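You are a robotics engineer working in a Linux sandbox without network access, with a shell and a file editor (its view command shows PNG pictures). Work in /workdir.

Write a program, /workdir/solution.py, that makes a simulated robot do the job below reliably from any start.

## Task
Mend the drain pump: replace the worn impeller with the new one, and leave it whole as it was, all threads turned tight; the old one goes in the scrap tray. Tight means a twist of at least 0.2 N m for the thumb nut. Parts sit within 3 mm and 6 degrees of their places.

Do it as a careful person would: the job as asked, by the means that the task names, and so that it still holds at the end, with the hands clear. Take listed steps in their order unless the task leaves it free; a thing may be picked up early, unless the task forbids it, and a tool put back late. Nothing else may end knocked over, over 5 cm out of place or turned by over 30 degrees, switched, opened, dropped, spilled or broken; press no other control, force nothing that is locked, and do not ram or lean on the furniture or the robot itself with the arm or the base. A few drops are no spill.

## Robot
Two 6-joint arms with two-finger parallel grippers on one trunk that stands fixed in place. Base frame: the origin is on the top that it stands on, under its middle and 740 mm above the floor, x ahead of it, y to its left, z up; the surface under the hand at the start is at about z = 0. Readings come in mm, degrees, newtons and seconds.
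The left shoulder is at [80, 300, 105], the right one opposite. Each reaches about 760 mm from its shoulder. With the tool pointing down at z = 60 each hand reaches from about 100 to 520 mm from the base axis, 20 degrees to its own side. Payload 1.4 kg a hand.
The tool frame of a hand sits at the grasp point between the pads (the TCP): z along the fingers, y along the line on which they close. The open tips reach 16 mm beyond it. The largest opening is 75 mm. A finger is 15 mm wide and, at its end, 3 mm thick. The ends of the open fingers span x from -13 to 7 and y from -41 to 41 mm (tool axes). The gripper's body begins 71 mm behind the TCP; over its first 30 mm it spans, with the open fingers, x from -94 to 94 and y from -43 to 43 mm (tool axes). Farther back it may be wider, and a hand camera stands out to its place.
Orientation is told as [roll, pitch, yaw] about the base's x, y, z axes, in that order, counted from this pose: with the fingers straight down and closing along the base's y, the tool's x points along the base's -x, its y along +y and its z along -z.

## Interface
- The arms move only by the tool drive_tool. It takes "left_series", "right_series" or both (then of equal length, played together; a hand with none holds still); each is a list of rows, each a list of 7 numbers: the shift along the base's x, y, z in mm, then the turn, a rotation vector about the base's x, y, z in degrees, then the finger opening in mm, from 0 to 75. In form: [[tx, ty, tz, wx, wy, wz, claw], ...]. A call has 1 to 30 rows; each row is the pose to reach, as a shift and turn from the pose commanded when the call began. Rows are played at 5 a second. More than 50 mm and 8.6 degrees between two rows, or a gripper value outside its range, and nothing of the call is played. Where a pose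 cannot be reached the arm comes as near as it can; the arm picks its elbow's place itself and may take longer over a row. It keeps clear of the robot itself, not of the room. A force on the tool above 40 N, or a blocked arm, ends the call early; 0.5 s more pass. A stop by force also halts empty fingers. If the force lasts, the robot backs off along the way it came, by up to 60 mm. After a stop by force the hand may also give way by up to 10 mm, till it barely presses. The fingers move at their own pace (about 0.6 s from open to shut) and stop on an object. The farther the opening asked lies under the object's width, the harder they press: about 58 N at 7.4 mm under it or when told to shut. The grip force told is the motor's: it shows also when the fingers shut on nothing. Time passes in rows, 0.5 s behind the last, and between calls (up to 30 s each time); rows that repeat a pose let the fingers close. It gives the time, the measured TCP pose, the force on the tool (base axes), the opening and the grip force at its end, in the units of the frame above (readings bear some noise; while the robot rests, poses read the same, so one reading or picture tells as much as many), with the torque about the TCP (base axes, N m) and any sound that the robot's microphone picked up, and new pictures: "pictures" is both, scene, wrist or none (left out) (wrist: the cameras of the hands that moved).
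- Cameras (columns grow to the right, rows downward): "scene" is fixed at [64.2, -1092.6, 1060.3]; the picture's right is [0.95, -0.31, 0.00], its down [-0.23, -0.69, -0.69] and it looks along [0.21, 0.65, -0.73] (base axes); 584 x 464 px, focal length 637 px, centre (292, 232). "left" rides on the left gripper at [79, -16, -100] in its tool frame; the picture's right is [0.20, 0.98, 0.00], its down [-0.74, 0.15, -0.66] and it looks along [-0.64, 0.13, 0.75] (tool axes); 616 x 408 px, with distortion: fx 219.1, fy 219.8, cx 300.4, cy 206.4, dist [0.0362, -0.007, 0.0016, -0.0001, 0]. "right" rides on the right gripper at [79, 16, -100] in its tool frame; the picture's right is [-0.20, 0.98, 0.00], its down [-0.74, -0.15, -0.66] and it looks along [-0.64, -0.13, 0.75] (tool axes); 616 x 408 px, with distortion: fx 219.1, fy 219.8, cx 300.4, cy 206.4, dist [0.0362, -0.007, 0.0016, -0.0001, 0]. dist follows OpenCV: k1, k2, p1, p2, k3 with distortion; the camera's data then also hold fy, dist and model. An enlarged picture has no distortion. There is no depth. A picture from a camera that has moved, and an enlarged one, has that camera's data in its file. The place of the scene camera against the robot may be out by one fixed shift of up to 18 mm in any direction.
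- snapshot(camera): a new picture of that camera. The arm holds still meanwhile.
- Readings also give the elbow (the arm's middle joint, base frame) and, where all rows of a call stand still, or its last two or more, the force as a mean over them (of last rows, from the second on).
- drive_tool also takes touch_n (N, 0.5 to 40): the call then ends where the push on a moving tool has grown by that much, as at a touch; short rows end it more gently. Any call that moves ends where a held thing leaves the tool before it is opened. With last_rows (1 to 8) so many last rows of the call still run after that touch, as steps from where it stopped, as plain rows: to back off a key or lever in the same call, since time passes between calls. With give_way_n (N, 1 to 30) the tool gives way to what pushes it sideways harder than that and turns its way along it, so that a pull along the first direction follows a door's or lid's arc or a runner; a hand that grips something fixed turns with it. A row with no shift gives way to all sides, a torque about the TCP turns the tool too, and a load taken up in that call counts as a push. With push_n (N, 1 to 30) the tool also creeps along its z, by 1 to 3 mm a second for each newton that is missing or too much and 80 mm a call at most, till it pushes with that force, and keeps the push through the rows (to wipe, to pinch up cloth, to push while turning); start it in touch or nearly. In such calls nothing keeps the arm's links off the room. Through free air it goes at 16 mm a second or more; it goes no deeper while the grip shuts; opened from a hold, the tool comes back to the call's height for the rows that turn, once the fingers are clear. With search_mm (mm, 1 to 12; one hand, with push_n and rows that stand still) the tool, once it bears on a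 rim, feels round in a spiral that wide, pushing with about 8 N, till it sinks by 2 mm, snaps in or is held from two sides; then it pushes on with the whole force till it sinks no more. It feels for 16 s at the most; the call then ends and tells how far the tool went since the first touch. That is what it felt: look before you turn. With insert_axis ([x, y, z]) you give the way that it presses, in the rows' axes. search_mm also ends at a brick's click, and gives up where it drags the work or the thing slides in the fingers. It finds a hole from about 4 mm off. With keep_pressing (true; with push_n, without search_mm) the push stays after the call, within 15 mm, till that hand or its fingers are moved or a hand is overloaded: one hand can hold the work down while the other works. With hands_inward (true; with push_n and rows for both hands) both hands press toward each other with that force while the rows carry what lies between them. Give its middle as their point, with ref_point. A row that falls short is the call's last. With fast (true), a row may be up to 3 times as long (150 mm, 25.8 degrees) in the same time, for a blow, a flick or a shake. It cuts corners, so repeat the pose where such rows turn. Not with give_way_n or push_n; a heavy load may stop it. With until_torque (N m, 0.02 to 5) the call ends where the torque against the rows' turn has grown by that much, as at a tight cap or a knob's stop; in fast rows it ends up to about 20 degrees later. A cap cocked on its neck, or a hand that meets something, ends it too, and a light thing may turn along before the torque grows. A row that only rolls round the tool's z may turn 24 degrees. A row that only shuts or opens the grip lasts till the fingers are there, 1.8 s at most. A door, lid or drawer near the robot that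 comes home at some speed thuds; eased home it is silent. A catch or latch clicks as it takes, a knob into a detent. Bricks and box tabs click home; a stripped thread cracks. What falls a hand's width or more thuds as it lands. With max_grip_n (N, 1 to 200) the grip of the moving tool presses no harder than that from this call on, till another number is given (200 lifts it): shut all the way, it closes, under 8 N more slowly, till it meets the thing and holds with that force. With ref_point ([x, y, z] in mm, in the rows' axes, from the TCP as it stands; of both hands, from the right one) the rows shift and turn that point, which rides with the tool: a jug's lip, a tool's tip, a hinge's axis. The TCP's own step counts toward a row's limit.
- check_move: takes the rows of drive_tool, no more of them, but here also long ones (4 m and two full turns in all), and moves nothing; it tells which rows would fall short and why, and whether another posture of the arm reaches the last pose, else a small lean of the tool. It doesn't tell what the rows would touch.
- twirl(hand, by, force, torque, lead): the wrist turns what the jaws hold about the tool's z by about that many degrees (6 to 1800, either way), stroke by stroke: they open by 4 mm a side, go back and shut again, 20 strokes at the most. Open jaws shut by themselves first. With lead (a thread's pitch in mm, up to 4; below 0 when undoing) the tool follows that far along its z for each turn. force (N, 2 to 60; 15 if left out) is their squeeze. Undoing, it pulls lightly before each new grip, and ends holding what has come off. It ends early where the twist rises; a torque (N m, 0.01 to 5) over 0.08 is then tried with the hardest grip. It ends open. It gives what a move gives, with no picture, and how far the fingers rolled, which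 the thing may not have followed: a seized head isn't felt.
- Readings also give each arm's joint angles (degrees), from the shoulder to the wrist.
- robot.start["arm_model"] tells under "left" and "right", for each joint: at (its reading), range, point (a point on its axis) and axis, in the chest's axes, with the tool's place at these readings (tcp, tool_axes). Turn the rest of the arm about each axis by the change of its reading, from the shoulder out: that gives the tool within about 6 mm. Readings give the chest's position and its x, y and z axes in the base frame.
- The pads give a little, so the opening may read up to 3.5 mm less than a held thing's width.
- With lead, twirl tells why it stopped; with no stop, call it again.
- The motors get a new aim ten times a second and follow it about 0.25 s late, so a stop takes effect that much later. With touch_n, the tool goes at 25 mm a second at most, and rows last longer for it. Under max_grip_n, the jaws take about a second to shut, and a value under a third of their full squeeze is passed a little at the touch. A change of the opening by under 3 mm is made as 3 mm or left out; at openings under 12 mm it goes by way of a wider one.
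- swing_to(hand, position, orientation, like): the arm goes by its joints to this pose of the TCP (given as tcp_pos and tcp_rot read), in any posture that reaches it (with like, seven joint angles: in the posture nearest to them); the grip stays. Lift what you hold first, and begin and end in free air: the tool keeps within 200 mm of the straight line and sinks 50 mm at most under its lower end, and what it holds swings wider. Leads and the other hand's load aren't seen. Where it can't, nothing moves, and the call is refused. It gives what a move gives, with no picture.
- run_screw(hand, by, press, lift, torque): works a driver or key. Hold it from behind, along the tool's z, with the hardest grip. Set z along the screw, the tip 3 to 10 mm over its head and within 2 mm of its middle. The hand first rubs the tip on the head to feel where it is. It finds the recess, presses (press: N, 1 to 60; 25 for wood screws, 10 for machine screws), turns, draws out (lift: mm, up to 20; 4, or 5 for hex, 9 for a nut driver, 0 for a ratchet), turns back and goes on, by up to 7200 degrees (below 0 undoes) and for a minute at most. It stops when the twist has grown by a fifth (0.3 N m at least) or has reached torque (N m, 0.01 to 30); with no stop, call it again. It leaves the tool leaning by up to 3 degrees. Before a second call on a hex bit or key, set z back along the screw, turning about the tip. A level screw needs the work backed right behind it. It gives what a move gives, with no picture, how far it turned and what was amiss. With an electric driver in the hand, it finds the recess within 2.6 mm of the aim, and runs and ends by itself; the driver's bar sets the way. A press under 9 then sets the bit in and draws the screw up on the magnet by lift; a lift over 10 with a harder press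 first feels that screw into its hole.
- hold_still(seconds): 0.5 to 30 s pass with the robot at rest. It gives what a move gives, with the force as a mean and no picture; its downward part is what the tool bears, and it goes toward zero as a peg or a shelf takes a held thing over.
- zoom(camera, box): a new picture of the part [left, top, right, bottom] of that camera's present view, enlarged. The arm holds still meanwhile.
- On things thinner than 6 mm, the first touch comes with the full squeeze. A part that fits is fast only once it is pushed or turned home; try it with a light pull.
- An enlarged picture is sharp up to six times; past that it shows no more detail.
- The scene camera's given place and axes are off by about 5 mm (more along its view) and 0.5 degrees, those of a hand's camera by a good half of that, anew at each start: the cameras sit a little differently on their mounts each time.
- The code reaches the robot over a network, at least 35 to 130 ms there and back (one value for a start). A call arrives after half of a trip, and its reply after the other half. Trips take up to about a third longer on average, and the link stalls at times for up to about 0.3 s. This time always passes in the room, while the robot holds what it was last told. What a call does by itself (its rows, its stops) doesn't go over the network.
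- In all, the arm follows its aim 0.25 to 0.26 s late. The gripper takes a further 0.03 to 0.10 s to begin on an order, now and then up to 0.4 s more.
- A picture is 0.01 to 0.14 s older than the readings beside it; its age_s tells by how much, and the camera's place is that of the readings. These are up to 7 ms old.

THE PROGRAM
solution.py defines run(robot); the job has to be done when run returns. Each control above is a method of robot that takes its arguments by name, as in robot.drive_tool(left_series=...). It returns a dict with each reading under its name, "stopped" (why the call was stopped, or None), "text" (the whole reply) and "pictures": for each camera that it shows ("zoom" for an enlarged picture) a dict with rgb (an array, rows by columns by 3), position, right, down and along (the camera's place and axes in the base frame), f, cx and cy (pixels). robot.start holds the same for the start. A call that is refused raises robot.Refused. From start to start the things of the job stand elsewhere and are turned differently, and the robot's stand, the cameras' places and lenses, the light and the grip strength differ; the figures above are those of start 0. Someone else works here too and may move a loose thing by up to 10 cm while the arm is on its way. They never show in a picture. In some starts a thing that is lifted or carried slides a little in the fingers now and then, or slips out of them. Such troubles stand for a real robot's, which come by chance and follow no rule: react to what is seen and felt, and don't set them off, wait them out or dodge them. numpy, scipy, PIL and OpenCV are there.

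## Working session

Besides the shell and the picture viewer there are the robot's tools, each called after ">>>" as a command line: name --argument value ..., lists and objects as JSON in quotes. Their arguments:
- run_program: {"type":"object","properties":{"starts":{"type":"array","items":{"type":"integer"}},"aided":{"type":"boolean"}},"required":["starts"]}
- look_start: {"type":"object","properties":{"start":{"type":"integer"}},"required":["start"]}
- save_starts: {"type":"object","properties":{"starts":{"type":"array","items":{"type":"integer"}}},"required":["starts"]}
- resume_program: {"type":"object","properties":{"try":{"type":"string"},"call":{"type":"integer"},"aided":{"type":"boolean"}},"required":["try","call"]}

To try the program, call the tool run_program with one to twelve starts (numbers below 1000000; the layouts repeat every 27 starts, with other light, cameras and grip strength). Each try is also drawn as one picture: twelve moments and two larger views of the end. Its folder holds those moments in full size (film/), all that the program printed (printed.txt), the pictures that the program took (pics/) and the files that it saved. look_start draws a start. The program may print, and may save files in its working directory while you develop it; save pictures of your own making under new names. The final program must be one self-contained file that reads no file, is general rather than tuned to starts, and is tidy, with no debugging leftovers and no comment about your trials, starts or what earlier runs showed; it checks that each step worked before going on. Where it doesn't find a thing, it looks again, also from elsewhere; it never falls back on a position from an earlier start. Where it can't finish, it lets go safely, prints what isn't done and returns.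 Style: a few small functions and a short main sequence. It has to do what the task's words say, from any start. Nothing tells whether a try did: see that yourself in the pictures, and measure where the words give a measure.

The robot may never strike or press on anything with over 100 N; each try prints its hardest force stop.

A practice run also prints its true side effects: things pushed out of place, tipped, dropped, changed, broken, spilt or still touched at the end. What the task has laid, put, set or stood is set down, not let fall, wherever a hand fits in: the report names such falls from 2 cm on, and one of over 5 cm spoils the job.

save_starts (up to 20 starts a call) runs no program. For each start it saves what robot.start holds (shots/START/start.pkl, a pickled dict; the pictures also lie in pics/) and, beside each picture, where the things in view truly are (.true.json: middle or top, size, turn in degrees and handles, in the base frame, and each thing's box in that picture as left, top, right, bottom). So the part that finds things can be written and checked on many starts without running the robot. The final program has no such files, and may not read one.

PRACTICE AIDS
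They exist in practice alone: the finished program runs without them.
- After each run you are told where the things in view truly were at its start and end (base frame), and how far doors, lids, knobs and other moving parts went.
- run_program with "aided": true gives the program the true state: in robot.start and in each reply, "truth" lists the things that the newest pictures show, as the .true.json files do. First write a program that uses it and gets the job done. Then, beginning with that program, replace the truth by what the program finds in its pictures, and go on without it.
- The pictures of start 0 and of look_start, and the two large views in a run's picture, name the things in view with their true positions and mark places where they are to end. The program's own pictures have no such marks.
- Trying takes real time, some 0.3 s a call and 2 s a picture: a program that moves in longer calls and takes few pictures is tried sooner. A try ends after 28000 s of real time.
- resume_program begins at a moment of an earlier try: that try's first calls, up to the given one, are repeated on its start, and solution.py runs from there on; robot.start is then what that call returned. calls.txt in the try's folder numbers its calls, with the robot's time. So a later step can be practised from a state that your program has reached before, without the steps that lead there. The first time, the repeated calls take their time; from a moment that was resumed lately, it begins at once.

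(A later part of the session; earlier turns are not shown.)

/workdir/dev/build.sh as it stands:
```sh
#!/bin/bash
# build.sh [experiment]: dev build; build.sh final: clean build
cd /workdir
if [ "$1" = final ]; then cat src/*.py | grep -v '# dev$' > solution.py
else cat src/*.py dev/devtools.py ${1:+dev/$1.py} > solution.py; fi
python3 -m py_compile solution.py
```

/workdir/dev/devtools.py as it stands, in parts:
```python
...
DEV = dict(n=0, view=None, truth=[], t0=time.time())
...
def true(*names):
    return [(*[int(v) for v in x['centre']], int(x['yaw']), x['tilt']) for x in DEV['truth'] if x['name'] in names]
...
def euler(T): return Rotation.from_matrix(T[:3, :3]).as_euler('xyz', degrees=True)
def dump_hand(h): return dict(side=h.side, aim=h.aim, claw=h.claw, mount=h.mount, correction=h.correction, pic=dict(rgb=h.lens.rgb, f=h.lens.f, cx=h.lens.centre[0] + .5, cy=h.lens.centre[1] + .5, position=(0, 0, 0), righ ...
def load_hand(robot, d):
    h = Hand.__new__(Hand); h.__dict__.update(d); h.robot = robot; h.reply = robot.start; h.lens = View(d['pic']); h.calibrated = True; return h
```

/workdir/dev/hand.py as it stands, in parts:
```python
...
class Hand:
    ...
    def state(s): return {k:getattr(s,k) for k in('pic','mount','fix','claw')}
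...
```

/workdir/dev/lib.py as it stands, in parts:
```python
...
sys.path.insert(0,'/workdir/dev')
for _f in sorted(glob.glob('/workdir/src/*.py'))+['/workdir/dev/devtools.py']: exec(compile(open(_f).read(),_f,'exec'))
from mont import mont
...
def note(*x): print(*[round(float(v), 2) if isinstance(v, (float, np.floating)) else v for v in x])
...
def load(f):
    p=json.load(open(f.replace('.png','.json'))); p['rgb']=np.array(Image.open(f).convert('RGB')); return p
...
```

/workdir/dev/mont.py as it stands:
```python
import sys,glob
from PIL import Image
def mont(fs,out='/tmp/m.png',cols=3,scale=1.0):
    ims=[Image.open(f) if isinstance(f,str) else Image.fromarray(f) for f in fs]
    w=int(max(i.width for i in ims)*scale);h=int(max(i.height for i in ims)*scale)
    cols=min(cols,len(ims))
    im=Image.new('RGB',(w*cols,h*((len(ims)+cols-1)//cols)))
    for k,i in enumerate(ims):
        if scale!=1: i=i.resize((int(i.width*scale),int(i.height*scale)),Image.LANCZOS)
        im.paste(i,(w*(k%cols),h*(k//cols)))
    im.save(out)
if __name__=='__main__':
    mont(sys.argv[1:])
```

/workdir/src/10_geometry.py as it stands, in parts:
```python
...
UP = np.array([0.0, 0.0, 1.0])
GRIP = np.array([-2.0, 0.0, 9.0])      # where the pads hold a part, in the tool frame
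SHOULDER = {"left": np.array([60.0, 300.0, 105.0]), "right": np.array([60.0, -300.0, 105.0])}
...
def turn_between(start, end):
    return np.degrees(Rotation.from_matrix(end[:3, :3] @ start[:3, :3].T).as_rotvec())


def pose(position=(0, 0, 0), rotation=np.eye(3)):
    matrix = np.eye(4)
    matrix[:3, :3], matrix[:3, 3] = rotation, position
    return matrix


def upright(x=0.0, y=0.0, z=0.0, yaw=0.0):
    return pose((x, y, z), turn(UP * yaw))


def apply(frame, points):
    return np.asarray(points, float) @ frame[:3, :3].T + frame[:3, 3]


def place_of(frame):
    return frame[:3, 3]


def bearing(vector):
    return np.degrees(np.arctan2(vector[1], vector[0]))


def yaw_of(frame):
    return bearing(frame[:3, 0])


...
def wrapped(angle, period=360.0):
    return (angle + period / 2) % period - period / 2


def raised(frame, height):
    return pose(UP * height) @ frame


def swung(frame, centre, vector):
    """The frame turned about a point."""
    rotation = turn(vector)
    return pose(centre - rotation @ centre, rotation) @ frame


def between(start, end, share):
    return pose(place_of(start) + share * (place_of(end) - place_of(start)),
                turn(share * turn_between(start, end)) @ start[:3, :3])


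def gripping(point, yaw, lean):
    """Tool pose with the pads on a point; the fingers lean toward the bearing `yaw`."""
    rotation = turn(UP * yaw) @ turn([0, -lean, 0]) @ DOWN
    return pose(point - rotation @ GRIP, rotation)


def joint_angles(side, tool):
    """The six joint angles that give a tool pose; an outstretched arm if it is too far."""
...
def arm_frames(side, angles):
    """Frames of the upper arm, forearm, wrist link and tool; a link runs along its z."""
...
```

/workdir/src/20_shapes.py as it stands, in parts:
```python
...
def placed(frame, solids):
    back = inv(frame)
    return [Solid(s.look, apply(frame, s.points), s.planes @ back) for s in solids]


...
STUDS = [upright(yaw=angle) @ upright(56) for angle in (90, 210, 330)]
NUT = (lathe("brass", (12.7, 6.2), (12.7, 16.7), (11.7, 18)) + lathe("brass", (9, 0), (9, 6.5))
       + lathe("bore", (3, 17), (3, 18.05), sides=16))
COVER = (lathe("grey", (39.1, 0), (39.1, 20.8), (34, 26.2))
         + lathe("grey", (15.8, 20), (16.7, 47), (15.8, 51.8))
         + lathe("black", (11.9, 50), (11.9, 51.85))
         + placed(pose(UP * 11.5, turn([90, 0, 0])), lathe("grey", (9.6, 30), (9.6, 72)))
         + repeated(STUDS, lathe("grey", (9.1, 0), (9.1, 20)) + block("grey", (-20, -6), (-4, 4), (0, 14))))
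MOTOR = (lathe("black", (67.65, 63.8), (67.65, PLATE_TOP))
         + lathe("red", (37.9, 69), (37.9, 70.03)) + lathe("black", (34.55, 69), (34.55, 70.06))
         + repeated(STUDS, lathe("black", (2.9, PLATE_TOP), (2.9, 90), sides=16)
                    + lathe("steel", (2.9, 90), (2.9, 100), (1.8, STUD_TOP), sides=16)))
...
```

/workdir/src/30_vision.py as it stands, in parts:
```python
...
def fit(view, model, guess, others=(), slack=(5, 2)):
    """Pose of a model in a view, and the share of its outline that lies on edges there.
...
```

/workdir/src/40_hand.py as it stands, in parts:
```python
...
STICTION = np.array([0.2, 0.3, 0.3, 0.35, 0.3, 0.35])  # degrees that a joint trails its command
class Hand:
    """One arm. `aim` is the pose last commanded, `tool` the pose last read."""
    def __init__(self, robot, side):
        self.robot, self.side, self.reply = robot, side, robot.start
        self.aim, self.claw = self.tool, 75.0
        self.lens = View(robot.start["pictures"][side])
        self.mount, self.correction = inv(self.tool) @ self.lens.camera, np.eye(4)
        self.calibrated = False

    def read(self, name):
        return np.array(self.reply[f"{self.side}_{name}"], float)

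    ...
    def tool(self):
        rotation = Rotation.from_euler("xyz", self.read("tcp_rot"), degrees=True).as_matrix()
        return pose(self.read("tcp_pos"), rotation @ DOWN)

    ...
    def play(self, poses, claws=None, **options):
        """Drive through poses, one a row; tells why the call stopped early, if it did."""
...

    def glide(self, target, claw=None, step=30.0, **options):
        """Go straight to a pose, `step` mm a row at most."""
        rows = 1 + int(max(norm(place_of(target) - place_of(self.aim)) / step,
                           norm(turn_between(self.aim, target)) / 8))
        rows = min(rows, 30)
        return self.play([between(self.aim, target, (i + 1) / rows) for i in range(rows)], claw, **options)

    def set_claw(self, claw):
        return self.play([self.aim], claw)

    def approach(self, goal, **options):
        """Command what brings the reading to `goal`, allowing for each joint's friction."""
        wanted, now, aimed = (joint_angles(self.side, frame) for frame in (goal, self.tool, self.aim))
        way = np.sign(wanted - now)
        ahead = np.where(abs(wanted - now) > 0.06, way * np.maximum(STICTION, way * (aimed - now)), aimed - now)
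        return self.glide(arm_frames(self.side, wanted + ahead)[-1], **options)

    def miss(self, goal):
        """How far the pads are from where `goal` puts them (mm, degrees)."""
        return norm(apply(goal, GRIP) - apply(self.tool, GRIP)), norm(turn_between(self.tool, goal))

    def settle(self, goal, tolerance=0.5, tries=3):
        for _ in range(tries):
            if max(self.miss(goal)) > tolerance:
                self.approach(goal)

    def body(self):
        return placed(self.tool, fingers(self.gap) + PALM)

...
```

View /tmp/m.png

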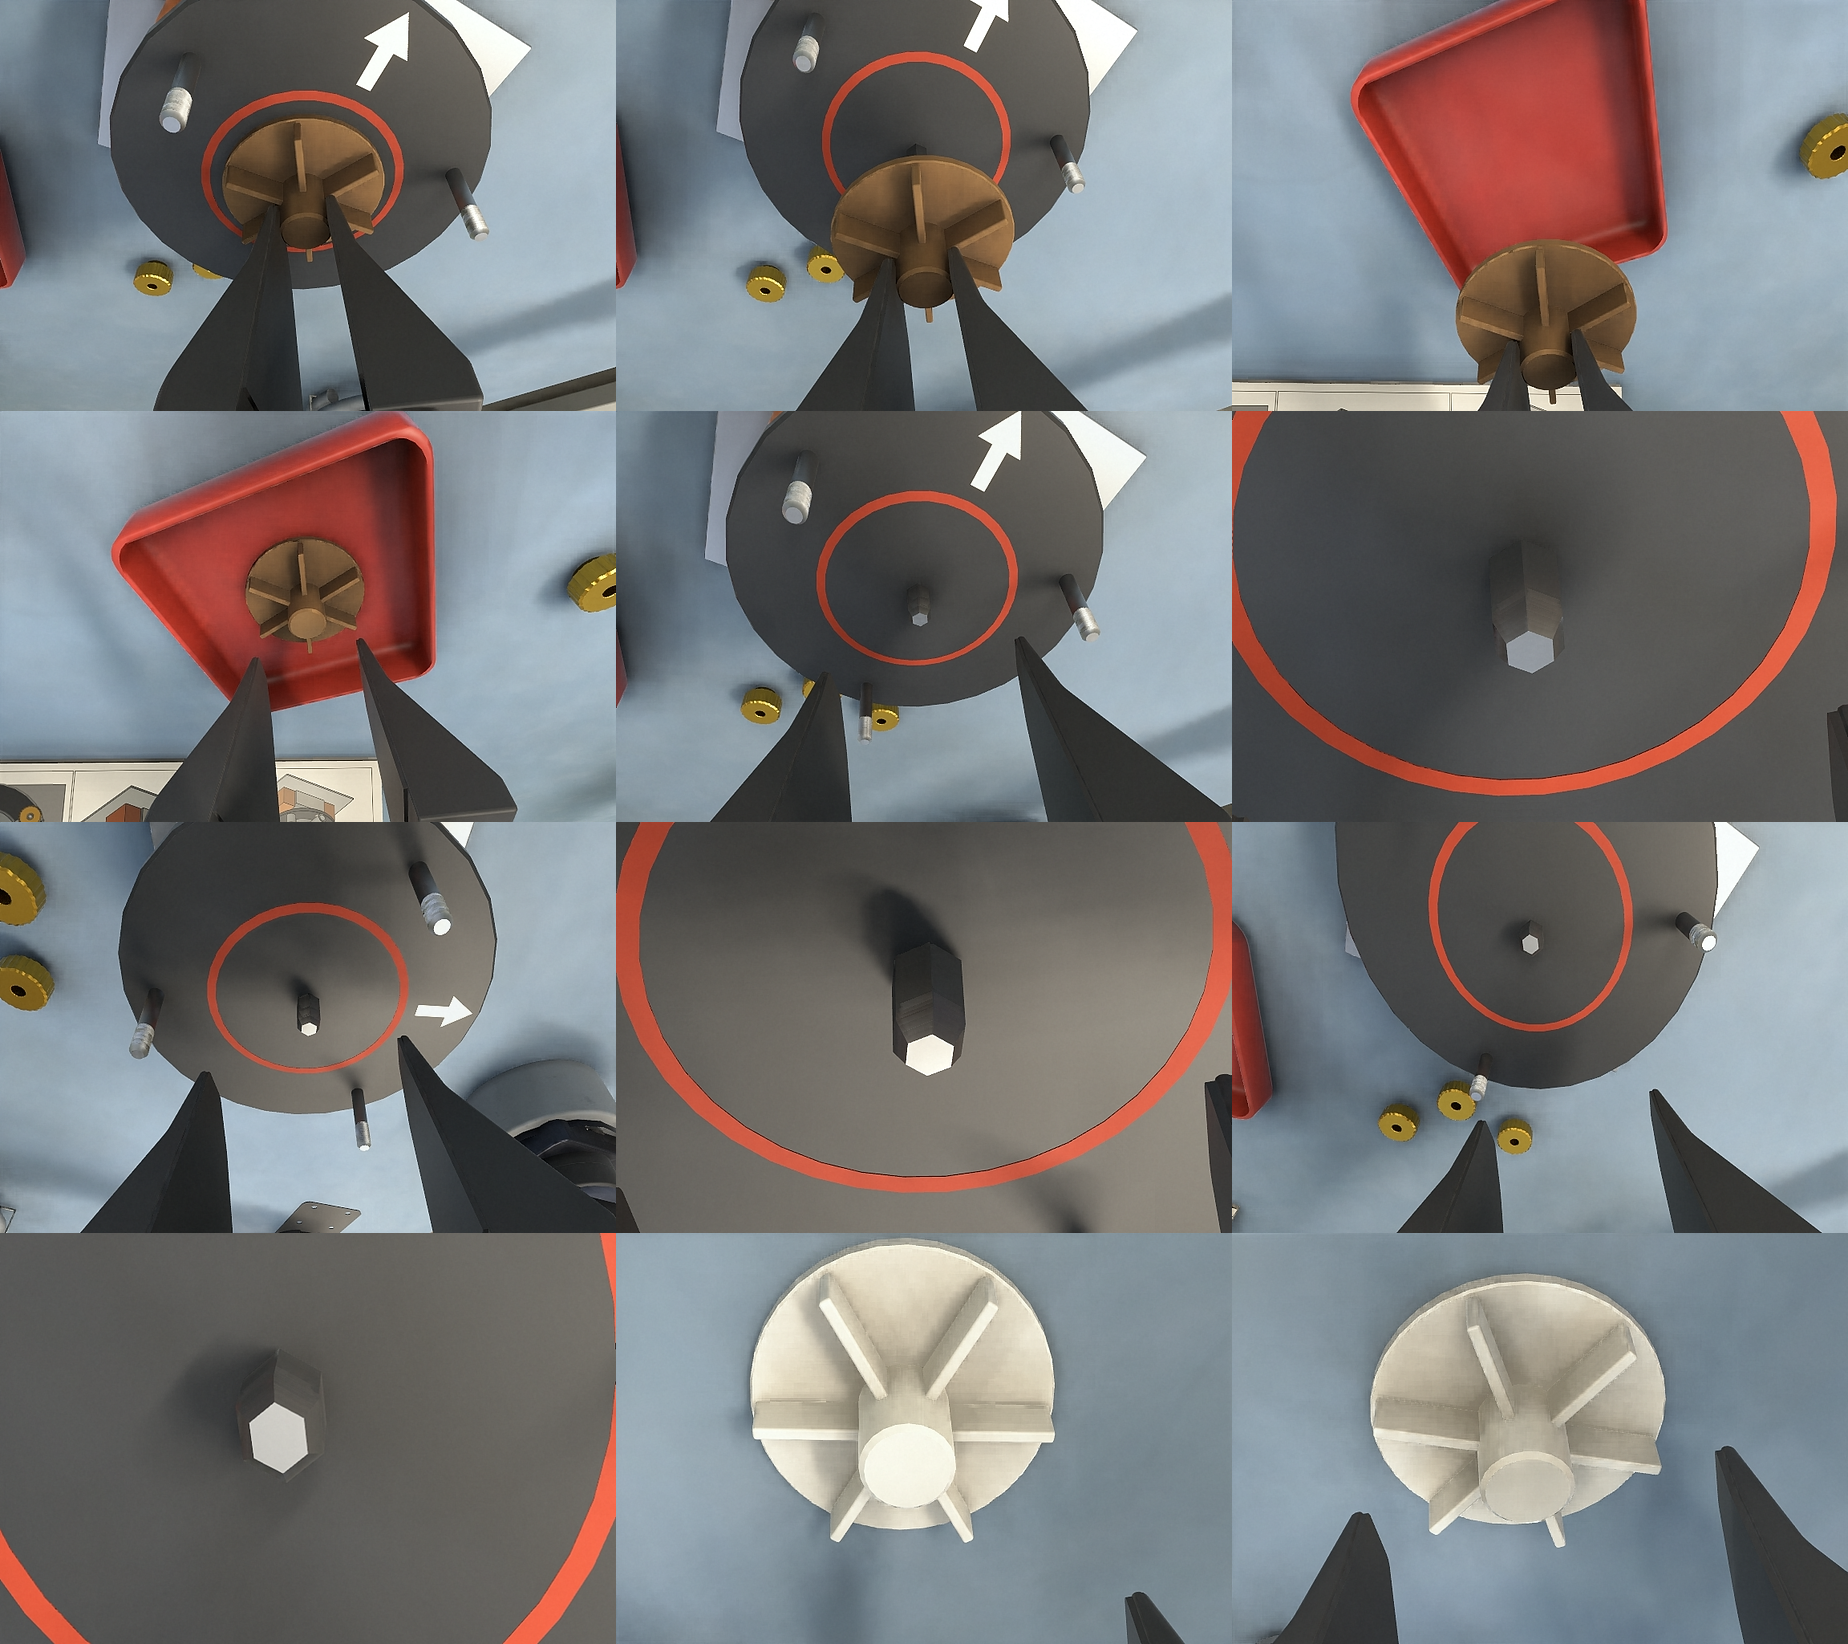

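```bash
cd /workdir; tail -3 runs/016_start58/log.txt | cut -c100-600
python3 - <<'EOF'
s=open('src/40_hand.py').read()
a=s.index('    def approach(self'); b=s.index('    def miss(self')
s=s[:a]+'''    def reach(self, goal):
        """Come down onto a pose with every joint on a known side of its friction, and learn the lag."""
        wanted = joint_angles(self.side, goal)
        descent = wanted - joint_angles(self.side, raised(goal, 8))
        way = np.where(abs(descent) > 0.05, np.sign(descent), 1)
        final = wanted + way * STICTION + self.sag
        run_up = way * np.maximum(abs(descent), 2.5 * STICTION)
        path = [arm_frames(self.side, final - share * run_up)[-1] for share in (1, 1, 0.5, 0.2, 0)]
        if not self.play(self.way_to(path[0])[:-1] + path):
            self.sag = np.clip(self.sag + wanted - joint_angles(self.side, self.tool), -2.5, 2.5)

'''+s[b:]
a=s.index('    def settle(self'); b=s.index('    def body(self')
s=s[:a]+s[b:]
a=s.index('    def glide(self'); b=s.index('    def set_claw')
s=s[:a]+'''    def way_to(self, target, step=30.0):
        """Poses along the straight way to a target, about `step` mm apart."""
        rows = 1 + int(max(norm(place_of(target) - place_of(self.aim)) / step,
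                           norm(turn_between(self.aim, target)) / 8))
        rows = min(rows, 25)
        return [between(self.aim, target, (i + 1) / rows) for i in range(rows)]

    def glide(self, target, claw=None, step=30.0, **options):
        return self.play(self.way_to(target, step), claw, **options)

'''+s[b:]
s=s.replace("        self.calibrated = False\n","        self.calibrated, self.sag = False, np.zeros(6)\n")
open('src/40_hand.py','w').write(s)
s=open('dev/devtools.py').read()
s=s.replace("h = Hand.__new__(Hand);","h = Hand.__new__(Hand); h.sag = np.zeros(6);")
open('dev/devtools.py','w').write(s)
EOF
cat > dev/e12.py <<'EOF'
def run(robot):
    d,P=pickle.load(open('/workdir/runs/014_start58/state.pkl','rb')); a=load_hand(robot,d)
    heights=[None]*3
    def pump(skip=None): return MOTOR+placed(upright(z=70),COVER)+[s for i in range(3) if i!=skip and heights[i] is not None for s in placed(raised(STUDS[i],90+heights[i]),NUT)]
    def azim(p): return bearing(np.array(p)-SHOULDER['right'])
    N=pose((337,-39,0),P[:3,:3]); az=azim(place_of(N))
    g=lambda up=0: N@gripping(UP*(13+up),az-yaw_of(N),10)
    a.glide(raised(g(),140),42); a.reach(g(30))
    for k in range(3):
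        N,q=fit(a.look(apply(N,UP*9),35),NUT,N,a.body(),(12,1.5)); note('nut',place_of(N),euler(N),q,apply(a.tool,GRIP)-apply(g(14),GRIP),a.sag*10)
        a.reach(g(14))
    a.glide(raised(a.aim,-14),step=7); note('at grip',apply(a.tool,GRIP)-apply(g(),GRIP)); a.set_claw(22.5); held=inv(a.tool)@N
    a.glide(raised(a.aim,145))
    i=0; S=STUDS[i]; az=azim(place_of(P@S)); start=az+100; sweep=-200
    def look():
        nonlocal P,held
        v=a.look(apply(P,place_of(S)*.6+UP*95),60)
        P,q=fit(v,pump(i),P,a.body()+placed(a.tool@held,NUT),(8,2))
        N,q2=fit(v,NUT,a.tool@held,a.body()+placed(P,pump(i)),(2,2)); held=inv(a.tool)@N; rel=inv(P@raised(S,90))@N
        note(DEV['n'],'q',q,q2,'nut',place_of(rel),euler(rel),'held',place_of(held),held[:3,2]*57.3,a.sag*10,true('drain pump motor'),[x for x in true('thumb nut') if norm(np.array(x[:2])-place_of(N)[:2])<25])
    def goal(h,ang):
        G=P@raised(S,90+h); T=G@inv(held)
        return swung(T,place_of(G),G[:3,2]*wrapped(ang-(yaw_of(T)+180)))
    a.glide(goal(45,az)); a.glide(goal(35,start)); look()
    for k in range(4):
        a.reach(goal(16,start)); look()
    for k in range(5):
        a.glide(raised(a.aim,-3))
    look()
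    top=a.aim; c=place_of(P@S)
    path=[raised(swung(top,c,P[:3,2]*an),an/360) for an in np.linspace(0,sweep,11)[1:]]
    a.play(path+path[-1:],fast=True); look()
    z=a.tool[2,3]
    a.glide(raised(a.aim,14)); note('pull',a.tool[2,3]-z); look()
    pickle.dump((dump_hand(a),P),open('state.pkl','wb'))
EOF
dev/build.sh e12
```

```text
.0  
 right hand out of reach, approached as far as the arm can: row 3 (row 3: the arm would meet the robot's body; short by 3.0 mm and 0.0 degrees)
 
```

>>> resume_program --try "runs/014_start58" --call 151 --aided true

```text
start 58: the program ran to its end; ended at 320 s after 32 calls; force stops 0; side effects: none; picture: runs/017_start58/film.png
truly, at the start (base frame, mm): drain pump motor middle [215.0, -66.0, 51.0], turned -72.0 degrees; new impeller middle [215.0, -278.0, 12.0], turned -96.0 degrees; pump cover middle [211.0, -67.0, 96.0], turned -72.0 degrees; thumb nut middle [268.0, -49.0, 99.0], turned -72.0 degrees; thumb nut middle [173.0, -28.0, 99.0], turned -72.0 degrees; thumb nut middle [203.0, -121.0, 99.0], turned -72.0 degrees; pump scrap top [402.0, -202.0, 4.0], turned 113.0 degrees; coiled drain hose middle [460.0, 310.0, 39.0], turned -90.0 degrees; scrap tray middle [402.0, -202.0, 14.0], turned 113.0 degrees; leaflet middle [681.0, -319.0, 133.0], turned -89.0 degrees; tool case middle [470.0, -730.0, 58.0], turned -2.0 degrees
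truly, at the end (base frame, mm): drain pump motor middle [214.0, -69.0, 51.0], turned -71.0 degrees; new impeller middle [215.0, -278.0, 12.0], turned -96.0 degrees; pump cover middle [210.0, -70.0, 96.0], turned -71.0 degrees; thumb nut middle [429.0, 3.0, 9.0], turned -176.0 degrees; thumb nut middle [383.0, -53.0, 9.0], turned 174.0 degrees; thumb nut middle [335.0, 16.0, 9.0], turned -154.0 degrees; pump scrap top [402.0, -202.0, 4.0], turned 113.0 degrees; coiled drain hose middle [460.0, 310.0, 39.0], turned -90.0 degrees; scrap tray middle [402.0, -202.0, 14.0], turned 113.0 degrees
```

```bash
cd /workdir; R=runs/017_start58; cut -c1-170 $R/log.txt | head -20; python3 dev/mont.py $(ls $R/pics/*zoom*.png | head -3)
```

```text
    . 288.5 r 5 [332.9 -40.1 162.7] lag [-1.9  0.6  1.1] F [-6.5 -5.5 -5.3] T [5 0 4] gap 42.0 0.1  
    . 290.7 r 8 [336.  -38.4  50.6] lag [ 2.6 -0.2  2.2] F [2.3 0.8 1.7] T [-1  5  2] gap 42.0 0.1  
nut [337. -39.   0.] [ -1.5  -1.4 -71.7] 0.0 [ 1.   1.9 15. ] [ 0.1 -2.9  2.1  1.6 -1.8 -0.7]
    . 292.5 r 5 [334.5 -40.9  37.8] lag [ 2.2 -0.7  4.4] F [0.9 1.3 0.6] T [-3  2 -4] gap 42.0 0.0  
nut [337. -39.   0.] [ -1.5  -1.4 -71.7] 0.0 [-0.5 -0.6  2.2] [-0.3  0.7  1.8 -1.  -0.6 -1. ]
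    . 294.2 r 5 [336.1 -39.6  36.4] lag [ 3.3 -0.   5.1] F [0.6 0.  1.5] T [-9  3  3] gap 42.0 0.1  
nut [337. -39.   0.] [ -1.5  -1.4 -71.7] 0.0 [1.1 0.7 0.8] [ 0.   0.9  3.4 -0.1 -0.5 -0.5]
    . 295.9 r 5 [335.  -40.7  36. ] lag [ 3.2 -0.5  5.5] F [1.1 0.2 1.8] T [-4  3  4] gap 42.0 0.1  
    . 297.2 r 3 [334.8 -40.9  22.2] lag [ 3.  -0.7  5.7] F [0.5 0.5 1.4] T [-5  3  2] gap 42.0 0.0  
at grip [ 0.  -0.2  0.6]
    . 298.2 r 1 [335.3 -40.4  21.7] lag [ 3.5 -0.2  5.2] F [0.2 0.1 1.7] T [-6  0  4] gap 22.8 0.0  
    . 299.8 r 5 [333.4 -42.9 163.1] lag [ 1.6 -2.7  1.6] F [-4.8 -4.7 -3.8] T [ 1 -8 -3] gap 22.8 0.1  
    . 301.0 r 3 [271.9 -58.7 152.9] lag [ 2.8 -0.7 -2.3] F [3.5 2.4 3.3] T [-3  1  1] gap 22.8 0.0  
    . 304.2 r 13 [276.7 -56.4 144.8] lag [ 3.3  1.1 -0.3] F [2.1 1.6 1.7] T [ 1 -6 -7] gap 22.8 0.1  
4 q 0.79 0.0 nut [ 6.8 -1.2 32.4] [-0.2  0.4 15.1] held [ 0.9  0.1 21.8] [-10.   -0.  -56.4] [-0.1  1.6  3.3 -0.9  0.5  0.5] [(214, -69, 51, -71, 0)] []
    . 306.0 r 5 [269.4 -57.8 123.3] lag [ 2.  -0.3 -3.2] F [3.2 2.3 0.9] T [-6  3  2] gap 22.8 0.1  
5 q 0.81 0.0 nut [-1.1 -0.6 10.5] [-0.2  0.9 15.6] held [ 0.9  0.1 21.8] [-10.   -0.  -56.4] [-1.2 -6.4  0.7  1.   1.4 -1.3] [(214, -69, 51, -71, 0)] []
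    . 307.8 r 5 [270.2 -56.7 129.3] lag [ 2.2 -0.  -2.7] F [2.5 3.3 2.4] T [-5  1  6] gap 22.8 0.0  
6 q 0.81 0.0 nut [ 0.3  0.4 17.1] [ 0.2 -0.3 15.6] held [ 0.9  0.1 21.8] [-10.   -0.  -56.4] [-0.5 -3.9 -1.   3.7  0.  -2.1] [(214, -69, 51, -71, 0)] []
    . 309.7 r 5 [269.6 -57.6 131.6] lag [ 1.7 -0.6  0.7] F [2.1 1.9 0.1] T [-5 -3  6] gap 22.8 0.1  
```

View /tmp/m.png

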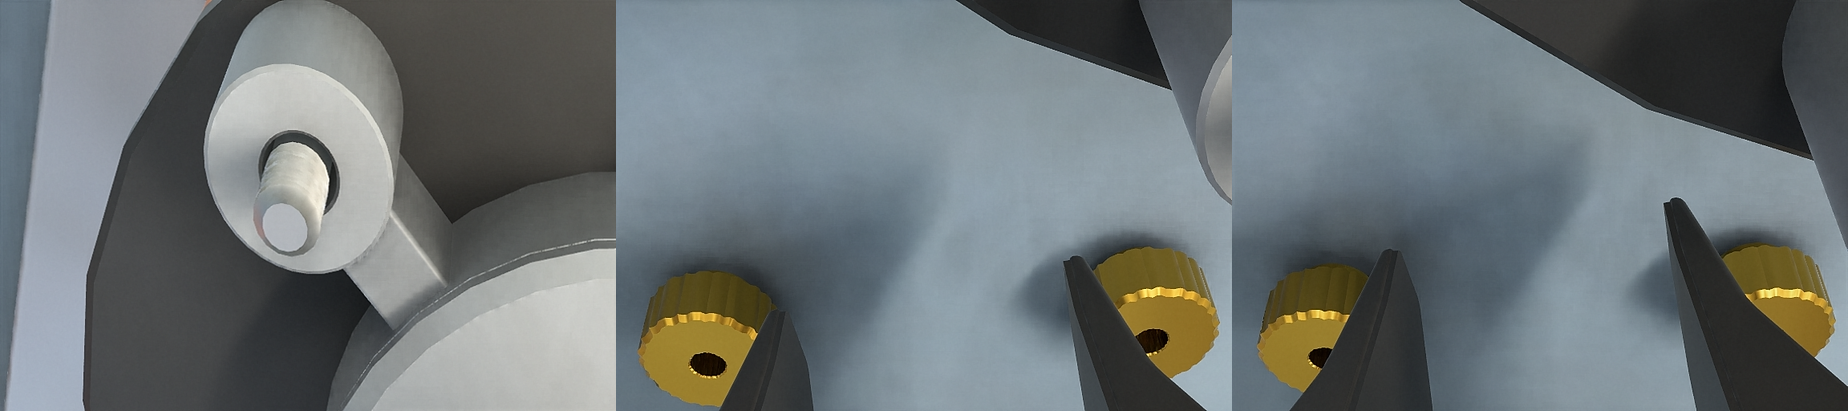

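```bash
cd /workdir; python3 - <<'EOF'
s=open('dev/e12.py').read()
s=s.replace("a.glide(raised(g(),140),42); a.reach(g(30))","a.glide(raised(g(),140),42); a.reach(g(60)); a.look(place_of(N),200); t=true('thumb nut')[0]; note(t); N=pose((t[0],t[1]-6,0),P[:3,:3]); az=azim(place_of(N)); a.reach(g(30))")
open('dev/e12.py','w').write(s)
EOF
dev/build.sh e12
```

```text
(no output)
```

>>> resume_program --try "runs/014_start58" --call 151 --aided true

```text
start 58: the program ran to its end; ended at 322 s after 34 calls; force stops 0; side effects: none; picture: runs/018_start58/film.png
truly, at the start (base frame, mm): drain pump motor middle [215.0, -66.0, 51.0], turned -72.0 degrees; new impeller middle [215.0, -278.0, 12.0], turned -96.0 degrees; pump cover middle [211.0, -67.0, 96.0], turned -72.0 degrees; thumb nut middle [268.0, -49.0, 99.0], turned -72.0 degrees; thumb nut middle [173.0, -28.0, 99.0], turned -72.0 degrees; thumb nut middle [203.0, -121.0, 99.0], turned -72.0 degrees; pump scrap top [402.0, -202.0, 4.0], turned 113.0 degrees; coiled drain hose middle [460.0, 310.0, 39.0], turned -90.0 degrees; scrap tray middle [402.0, -202.0, 14.0], turned 113.0 degrees; leaflet middle [681.0, -319.0, 133.0], turned -89.0 degrees; tool case middle [470.0, -730.0, 58.0], turned -2.0 degrees
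truly, at the end (base frame, mm): drain pump motor middle [214.0, -69.0, 51.0], turned -71.0 degrees; new impeller middle [215.0, -278.0, 12.0], turned -96.0 degrees; pump cover middle [210.0, -70.0, 96.0], turned -71.0 degrees; thumb nut middle [430.0, 1.0, 9.0], turned -161.0 degrees; thumb nut middle [383.0, -53.0, 9.0], turned 174.0 degrees; thumb nut middle [335.0, 16.0, 9.0], turned -154.0 degrees; pump scrap top [402.0, -202.0, 4.0], turned 113.0 degrees; coiled drain hose middle [460.0, 310.0, 39.0], turned -90.0 degrees; scrap tray middle [402.0, -202.0, 14.0], turned 113.0 degrees
```

```bash
cd /workdir; R=runs/018_start58; cut -c1-210 $R/log.txt; python3 dev/mont.py $(ls $R/fit*.jpg | tail -6)
```

```text
    . 288.5 r 5 [332.9 -40.1 162.7] lag [-1.9  0.6  1.1] F [-6.5 -5.5 -5.3] T [5 0 4] gap 42.0 0.1  
    . 290.5 r 7 [336.  -37.2  79.3] lag [ 1.9 -0.2  0.9] F [1.7 0.3 1.4] T [-1  6  2] gap 42.0 0.1  
(337, -33, 9, -170, 0)
    . 292.2 r 5 [334.8 -40.3  50.8] lag [ 1.5 -0.6  0.1] F [-0.9 -0.1 -0.8] T [ 0 -2 -7] gap 42.0 0.0  
nut [337. -39.   0.] [ -1.5  -1.4 -71.7] 0.0 [-0.2 -0.  15.2] [-0.6 -4.5 -0.5  2.5 -1.6 -1.3]
    . 294.0 r 5 [335.8 -39.6  40.6] lag [2.3 0.1 5.1] F [ 0.4 -0.1  1.4] T [-9  3  3] gap 42.0 0.1  
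nut [337. -39.   0.] [ -1.5  -1.4 -71.7] 0.0 [0.8 0.7 5. ] [-1.1  1.2  2.8 -0.8 -0.5 -0.7]
    . 295.7 r 5 [335.3 -40.8  36.3] lag [ 2.6 -0.4  5.7] F [1.9 1.8 2.5] T [-7  5  2] gap 42.0 0.1  
nut [337. -39.   0.] [ -1.5  -1.4 -71.7] 0.0 [ 0.3 -0.5  0.7] [-0.3  3.5  1.   0.4 -0.2 -1.7]
    . 297.5 r 5 [334.9 -39.9  35.3] lag [ 2.5 -0.   5.4] F [-0.4 -1.   1.4] T [-4  0  5] gap 42.0 0.1  
    . 298.7 r 3 [334.5 -39.9  21.6] lag [ 2.1 -0.   5.7] F [0.9 0.9 1.4] T [-5  1  1] gap 42.0 0.0  
at grip [-0.3  0.8 -0. ]
    . 299.7 r 1 [334.3 -40.5  18.7] lag [ 1.9 -0.6  2.8] F [-1.5 -1.  -0.7] T [-4 -3  0] gap 22.8 0.2  
    . 301.3 r 5 [333.4 -41.7 161.4] lag [ 1.  -1.8  0.5] F [-6.8 -6.4 -5.4] T [ 2 -9  4] gap 22.8 0.2  
    . 302.5 r 3 [271.  -57.4 150.1] lag [ 2.9  0.8 -2.1] F [5.2 4.2 3.3] T [-5  4  5] gap 22.8 0.0  
    . 305.7 r 13 [275.8 -57.7 139.8] lag [ 2.2  0.8 -2.3] F [ 0.7 -0.9 -1. ] T [ 5 -3 -3] gap 22.8 0.1  
4 q 0.78 0.0 nut [ 5.6 -0.6 29.7] [-0.5  0.9 15.6] held [-0.5 -0.6 18.9] [ -9.6   0.1 -56.5] [-0.9  3.7  0.   1.9 -0.1 -1.1] [(214, -69, 51, -71, 0)] []
    . 307.5 r 5 [271.  -59.9 121.5] lag [ 2.5 -0.7 -2.9] F [3.  3.1 1.8] T [-6  3  8] gap 22.8 0.1  
5 q 0.83 0.0 nut [-0.4 -1.7 11.7] [-0.3  1.1 15.7] held [-0.5 -0.6 18.9] [ -9.6   0.1 -56.5] [ 0.8 -6.4  1.4  0.5 -0.1 -1. ] [(214, -69, 51, -71, 0)] []
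    . 309.4 r 5 [270.6 -58.3 126.2] lag [ 2.5 -0.7 -2.5] F [3.3 1.7 1.5] T [-1 -1  4] gap 22.8 0.0  
6 q 0.8 0.0 nut [ 0.1 -0.3 16.6] [-0.  -0.1 15.9] held [-0.5 -0.6 18.9] [ -9.6   0.1 -56.5] [ 0.3 -6.3  2.2 -0.4  1.  -0.7] [(214, -69, 51, -71, 0)] []
    . 311.2 r 5 [270.1 -57.8 125.2] lag [ 2.2 -0.4 -2.9] F [2.7 2.9 1.9] T [-6  2  5] gap 22.8 0.0  
7 q 0.82 0.0 nut [-0.2  0.6 15.6] [ 0.1 -0.1 15.8] held [-0.5 -0.6 18.9] [ -9.6   0.1 -56.5] [ 0.  -4.7 -0.6  2.6  0.1 -1.3] [(214, -69, 51, -71, 0)] []
    . 313.0 r 5 [270.6 -57.8 128.3] lag [ 2.4  0.  -0.2] F [1.7 2.3 1.4] T [0 2 1] gap 22.8 0.0  
8 q 0.8 0.0 nut [ 0.3  0.7 18.7] [-0.  -0.  16.1] held [-0.5 -0.6 18.9] [ -9.6   0.1 -56.5] [-0.1 -4.5  5.3 -2.3 -0.2  0.3] [(214, -69, 51, -71, 0)] []
    . 314.1 r 1 [270.1 -58.5 124.6] lag [ 1.9 -0.7 -0.9] F [1.7 2.1 1.7] T [-4  2  5] gap 22.8 0.1  
    . 314.9 r 1 [270.6 -58.2 122.5] lag [ 2.4 -0.4 -0. ] F [0.9 1.9 2. ] T [-6  0  2] gap 22.8 0.1  
    . 315.7 r 1 [270.  -58.  119.2] lag [ 1.8 -0.2 -0.3] F [1.2 0.8 1.6] T [-3  1  3] gap 22.8 0.0  
    . 316.5 r 1 [269.8 -58.  115.9] lag [ 1.6 -0.2 -0.6] F [2.9 1.6 2.1] T [-8 -1  5] gap 22.8 0.0  
    . 317.3 r 1 [270.2 -58.1 114. ] lag [ 2.  -0.3  0.5] F [1.3 2.1 1.4] T [-6  1  2] gap 22.8 0.0  
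9 q 0.83 0.0 nut [-0.5  0.6  4.4] [-0.   0.1 16.1] held [-0.5 -0.6 18.9] [ -9.6   0.1 -56.5] [-0.1 -4.5  5.3 -2.3 -0.2  0.3] [(214, -69, 51, -71, 0)] []
    . 320.3 r 11 [267.7 -53.7 111.5] lag [-0.6  1.  -1.4] F [-0.7 -1.1 -0.8] T [-2 -1  3] gap 22.8 0.0 {'fast': True} 
10 q 0.81 0.0 nut [0.2 1.8 2.9] [  0.5   0.5 176.1] held [-0.5 -0.6 18.9] [ -9.6   0.1 -56.5] [-0.1 -4.5  5.3 -2.3 -0.2  0.3] [(214, -69, 51, -71, 0)] []
    . 321.4 r 1 [266.9 -54.8 123.8] lag [-1.4 -0.1 -3.1] F [-2.2 -2.5 -2.6] T [ 6 -2  4] gap 22.8 0.0  
pull 12.3
11 q 0.84 0.03 nut [-1.3  1.3 15. ] [  0.6   0.1 176.1] held [-0.4 -0.7 19. ] [ -9.6   0.1 -56.5] [-0.1 -4.5  5.3 -2.3 -0.2  0.3] [(214, -69, 51, -71, 0)] []
```

View /tmp/m.png

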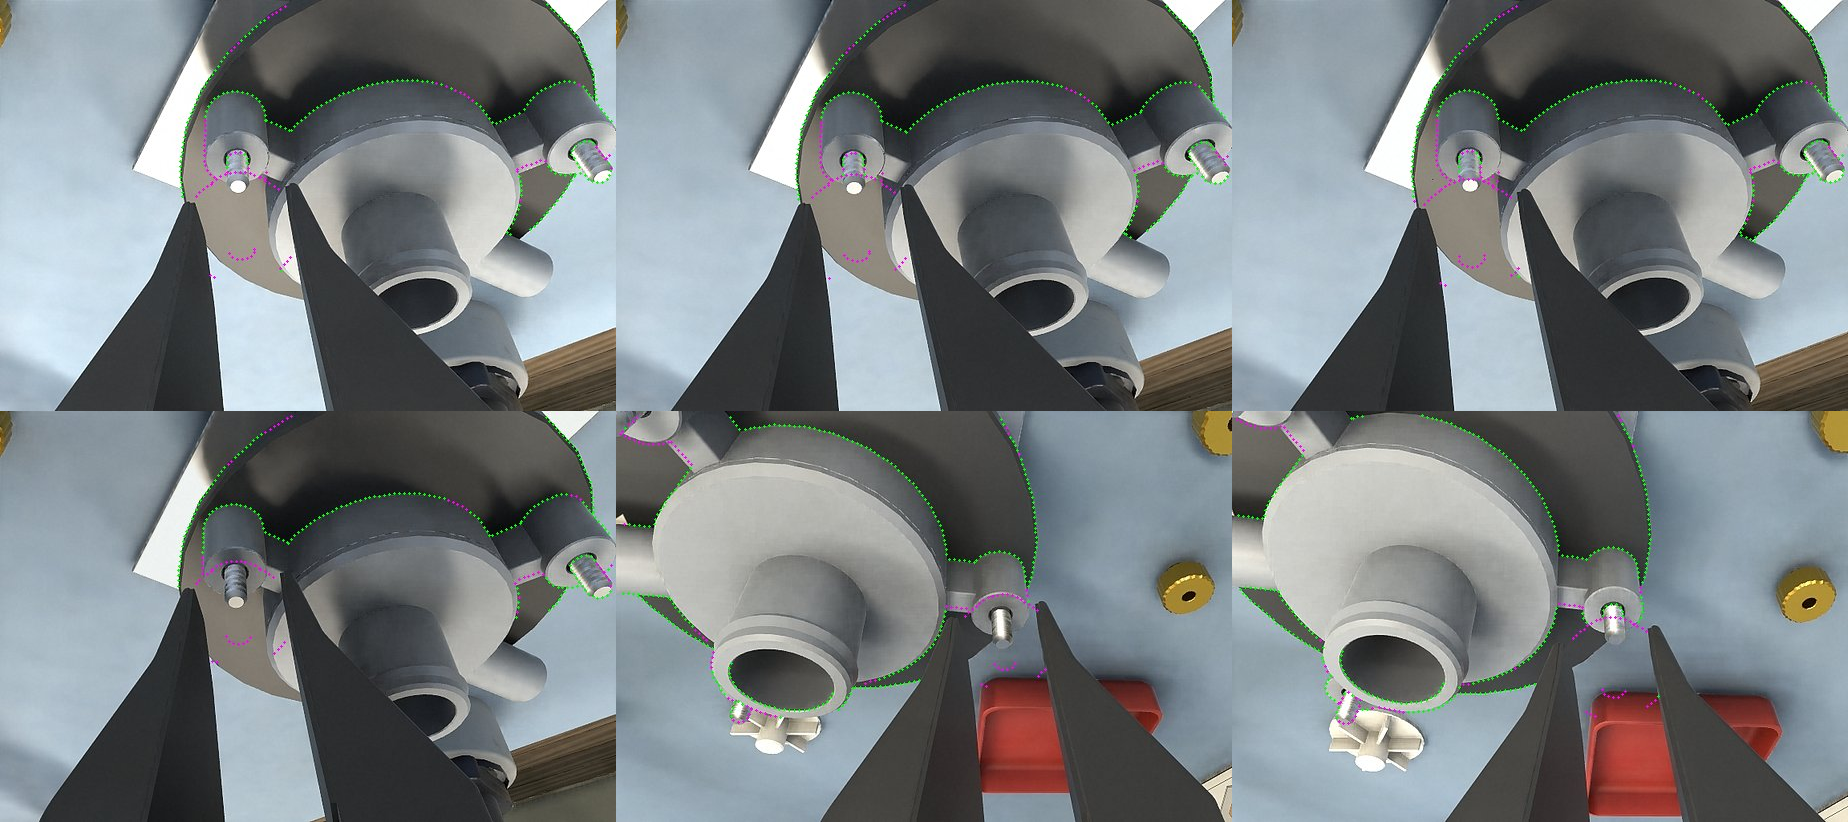

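```bash
cd /workdir; python3 - <<'EOF'
s=open('dev/e12.py').read()
s=s.replace("a.reach(g(60)); a.look(place_of(N),200); t=true('thumb nut')[0]; note(t); N=pose((t[0],t[1]-6,0),P[:3,:3]); az=azim(place_of(N)); a.reach(g(30))","a.reach(g(30)); a.reach(g(20)); a.glide(g(50)); a.look(place_of(N),200); t=true('thumb nut')[0]; note(t); N=pose((t[0],t[1]-6,0),P[:3,:3]); az=azim(place_of(N)); a.reach(g(30))")
open('dev/e12.py','w').write(s)
EOF
dev/build.sh e12
```

```text
(no output)
```

>>> resume_program --try "runs/014_start58" --call 151 --aided true

```text
start 58: the program ran to its end; ended at 325 s after 36 calls; force stops 0; side effects: pump nut is still touched; picture: runs/019_start58/film.png
truly, at the start (base frame, mm): drain pump motor middle [215.0, -66.0, 51.0], turned -72.0 degrees; new impeller middle [215.0, -278.0, 12.0], turned -96.0 degrees; pump cover middle [211.0, -67.0, 96.0], turned -72.0 degrees; thumb nut middle [268.0, -49.0, 99.0], turned -72.0 degrees; thumb nut middle [173.0, -28.0, 99.0], turned -72.0 degrees; thumb nut middle [203.0, -121.0, 99.0], turned -72.0 degrees; pump scrap top [402.0, -202.0, 4.0], turned 113.0 degrees; coiled drain hose middle [460.0, 310.0, 39.0], turned -90.0 degrees; scrap tray middle [402.0, -202.0, 14.0], turned 113.0 degrees; leaflet middle [681.0, -319.0, 133.0], turned -89.0 degrees; tool case middle [470.0, -730.0, 58.0], turned -2.0 degrees
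truly, at the end (base frame, mm): drain pump motor middle [214.0, -68.0, 51.0], turned -71.0 degrees; new impeller middle [215.0, -278.0, 12.0], turned -96.0 degrees; pump cover middle [211.0, -69.0, 96.0], turned -71.0 degrees; thumb nut middle [267.0, -50.0, 104.0], turned 86.0 degrees; thumb nut middle [383.0, -53.0, 9.0], turned 174.0 degrees; thumb nut middle [335.0, 16.0, 9.0], turned -154.0 degrees; pump scrap top [402.0, -202.0, 4.0], turned 113.0 degrees; coiled drain hose middle [460.0, 310.0, 39.0], turned -90.0 degrees; scrap tray middle [402.0, -202.0, 14.0], turned 113.0 degrees
```

```bash
cd /workdir; R=runs/019_start58; cut -c1-230 $R/log.txt | tail -n +5; python3 dev/mont.py $(ls $R/fit*.jpg | tail -6); tail -3 $R/calls.txt
```

```text
(429, 3, 9, -176, 0)
    . 295.7 r 8 [425.5  -2.9  60.5] lag [ 0.5 -1.2  6.9] F [-0.9 -2.   0. ] T [-3 -2  6] gap 42.0 0.1  
nut [428.3  -2.5   2.1] [ -1.5  -1.3 -71.7] 0.99 [-0.6  0.8 22.8] [-1.4  6.   7.4 -6.8 -0.8 -1.5]
    . 297.4 r 5 [426.8  -3.3  32.4] lag [ 1.6 -0.5  1.6] F [3.3 3.1 1.2] T [-6  2  3] gap 42.0 0.0  
nut [429.5  -1.9   1.3] [ -1.3  -1.2 -71.7] 0.82 [-0.5 -0.2 -4.5] [-1.6  1.5  3.6 -0.2  0.1 -1.9]
    . 299.2 r 5 [427.3  -3.5  35.6] lag [ 1.6 -0.8  0.4] F [1.9 1.2 1.6] T [-3  1  1] gap 42.0 0.0  
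nut [428.7  -1.8   1.8] [ -1.2  -1.2 -71.7] 0.89 [ 0.8 -0.5 -1.8] [-1.3 -2.4  7.6 -3.2 -0.1  0. ]
    . 300.9 r 5 [426.3  -3.9  32.9] lag [ 1.5 -1.6 -4.1] F [3.7 3.  1. ] T [-3  3 -1] gap 42.0 0.1  
    . 302.1 r 3 [426.   -4.   19.3] lag [ 1.2 -1.7 -3.7] F [5.  2.7 0.9] T [-6  2  3] gap 42.0 0.0  
at grip [-0.3 -0.6 -4.1]
    . 303.3 r 1 [425.9  -3.8  18.9] lag [ 1.1 -1.5 -4.1] F [ 0.6  0.3 -0.3] T [-1 -2  2] gap 25.2 24.6  
    . 304.5 r 5 [426.1  -4.   96.2] lag [0. 0. 0.] F [5.4 3.6 1.3] T [-11   4  -4] gap 25.2 25.2  right hand out of reach, approached as far as the arm can: row 3 (row 3: joint 4 at its end (1 is at the shoulder); short by 15.0 mm
    . 306.3 r 6 [270.5 -56.4 145.8] lag [ 2.1  2.5 -4.8] F [-0.6 -1.2 -0.8] T [7 1 4] gap 25.2 24.7  
    . 309.5 r 13 [275.2 -55.5 136. ] lag [ 1.1  2.7 -4.5] F [2.9 3.2 2.2] T [-1 -4 -6] gap 24.9 23.6  
4 q 0.77 0.33 nut [ 3.8  2.1 28.8] [-0.4  0.7 19.9] held [-2.6  0.6 16.3] [ -9.7   0.1 -56.5] [-0.5 -8.   7.6 -3.1 -0.4 -0.5] [(214, -69, 51, -71, 0)] [(268, -46, 127, -70, 1)]
    . 311.4 r 5 [269.9 -60.2 120.1] lag [ 0.3 -0.4 -4.3] F [3.8 3.2 2.7] T [-1  7  1] gap 24.9 23.4  
5 q 0.82 0.5 nut [-3.6 -0.8 13.9] [-0.   0.3 20.3] held [-3.2  0.7 16. ] [ -9.6   0.  -56.5] [-3.3 -4.1 -4.7  4.6  1.2 -5.3] [(214, -69, 51, -71, 0)] [(263, -52, 111, -70, 1)]
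    . 313.2 r 5 [272.1 -57.6 124.3] lag [-0.6  0.3 -2.2] F [0.4 0.5 0.1] T [-3 -3 11] gap 24.9 24.0  
6 q 0.78 0.5 nut [-1.3  0.8 18. ] [ 0.4 -0.5 20.6] held [-3.4  1.4 16. ] [ -9.5   0.1 -56.5] [-4.8  0.9 -5.7  5.8 -0.1 -5.5] [(214, -69, 51, -71, 0)] [(264, -49, 115, -70, 1)]
    . 315.1 r 5 [272.8 -57.5 123.8] lag [-1.5  0.7 -0.7] F [3.2 2.2 1.2] T [-7  4  1] gap 24.9 23.5  
7 q 0.78 0.52 nut [-0.2  0.8 17.2] [-0.1 -0.1 20.6] held [-3.2  0.9 16.1] [ -9.5   0.1 -56.5] [-6.5  2.8 -4.7  4.4  0.2 -6.5] [(214, -69, 51, -71, 0)] [(266, -49, 115, -70, 1)]
    . 316.9 r 5 [273.6 -57.9 121.6] lag [-1.1  1.  -1.7] F [-1.5 -1.9 -0.8] T [0 2 0] gap 24.9 23.2  
8 q 0.8 0.56 nut [ 0.2  0.7 15.3] [-0.1  0.1 20.7] held [-3.2  0.7 16. ] [ -9.5   0.  -56.5] [-6.9  0.5 -4.2  4.8  1.1 -6.7] [(214, -69, 51, -71, 0)] [(266, -49, 113, -70, 1)]
    . 318.0 r 1 [274.2 -57.9 119.3] lag [-0.5  1.  -1. ] F [0.9 1.3 1.7] T [-4  5  5] gap 24.9 23.7  
    . 318.8 r 1 [274.1 -59.4 116.5] lag [-0.6 -0.5 -0.8] F [-0.3 -0.7  0.4] T [-5  1  1] gap 24.9 22.9  
    . 319.6 r 1 [274.3 -58.9 114.1] lag [-0.4 -0.  -0.2] F [1.5 1.4 2.5] T [ 2 -3  1] gap 24.9 22.0  
    . 320.4 r 1 [274.3 -58.8 113.9] lag [-0.4  0.1  2.6] F [3.  3.9 5.6] T [-6 10  2] gap 24.9 22.3  
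    . 321.2 r 1 [274.4 -58.9 113.7] lag [-0.3 -0.   5.4] F [3.3 3.7 7.9] T [-9 15  3] gap 24.9 22.5  
9 q 0.83 0.46 nut [ 0.9 -0.7  7.3] [-0.5 -0.  20.4] held [-2.9  0.5 16.1] [ -9.5  -0.  -56.5] [-6.9  0.5 -4.2  4.8  1.1 -6.7] [(214, -68, 51, -71, 0)] [(267, -50, 105, -73, 0)]
    . 324.3 r 11 [266.6 -52.1 111.5] lag [ 3.4 -0.5  3.8] F [ 0.3 -0.2  3.7] T [-26  11  10] gap 24.9 23.3 {'fast': True} 
10 q 0.82 0.58 nut [1.1 0.2 6.7] [   1.     2.9 -179.3] held [-3.2 -0.8 15.8] [ -9.4   0.  -56.5] [-6.9  0.5 -4.2  4.8  1.1 -6.7] [(214, -68, 51, -71, 0)] [(267, -50, 104, 86, 0)]
    . 325.3 r 1 [266.7 -53.  112.4] lag [ 3.5 -1.4 -9.3] F [-4.6 -5.1 -5.9] T [10 -8  3] gap 24.9 23.3  
pull 0.9
11 q 0.82 0.53 nut [ 0.6 -0.2  6.6] [   1.5    1.9 -179.7] held [-2.6 -1.9 16.4] [ -9.4   0.  -56.5] [-6.9  0.5 -4.2  4.8  1.1 -6.7] [(214, -68, 51, -71, 0)] [(267, -50, 104, 86, 0)]
185 324.4 s zoom
186 325.3 s drive_tool
187 325.4 s zoom
```

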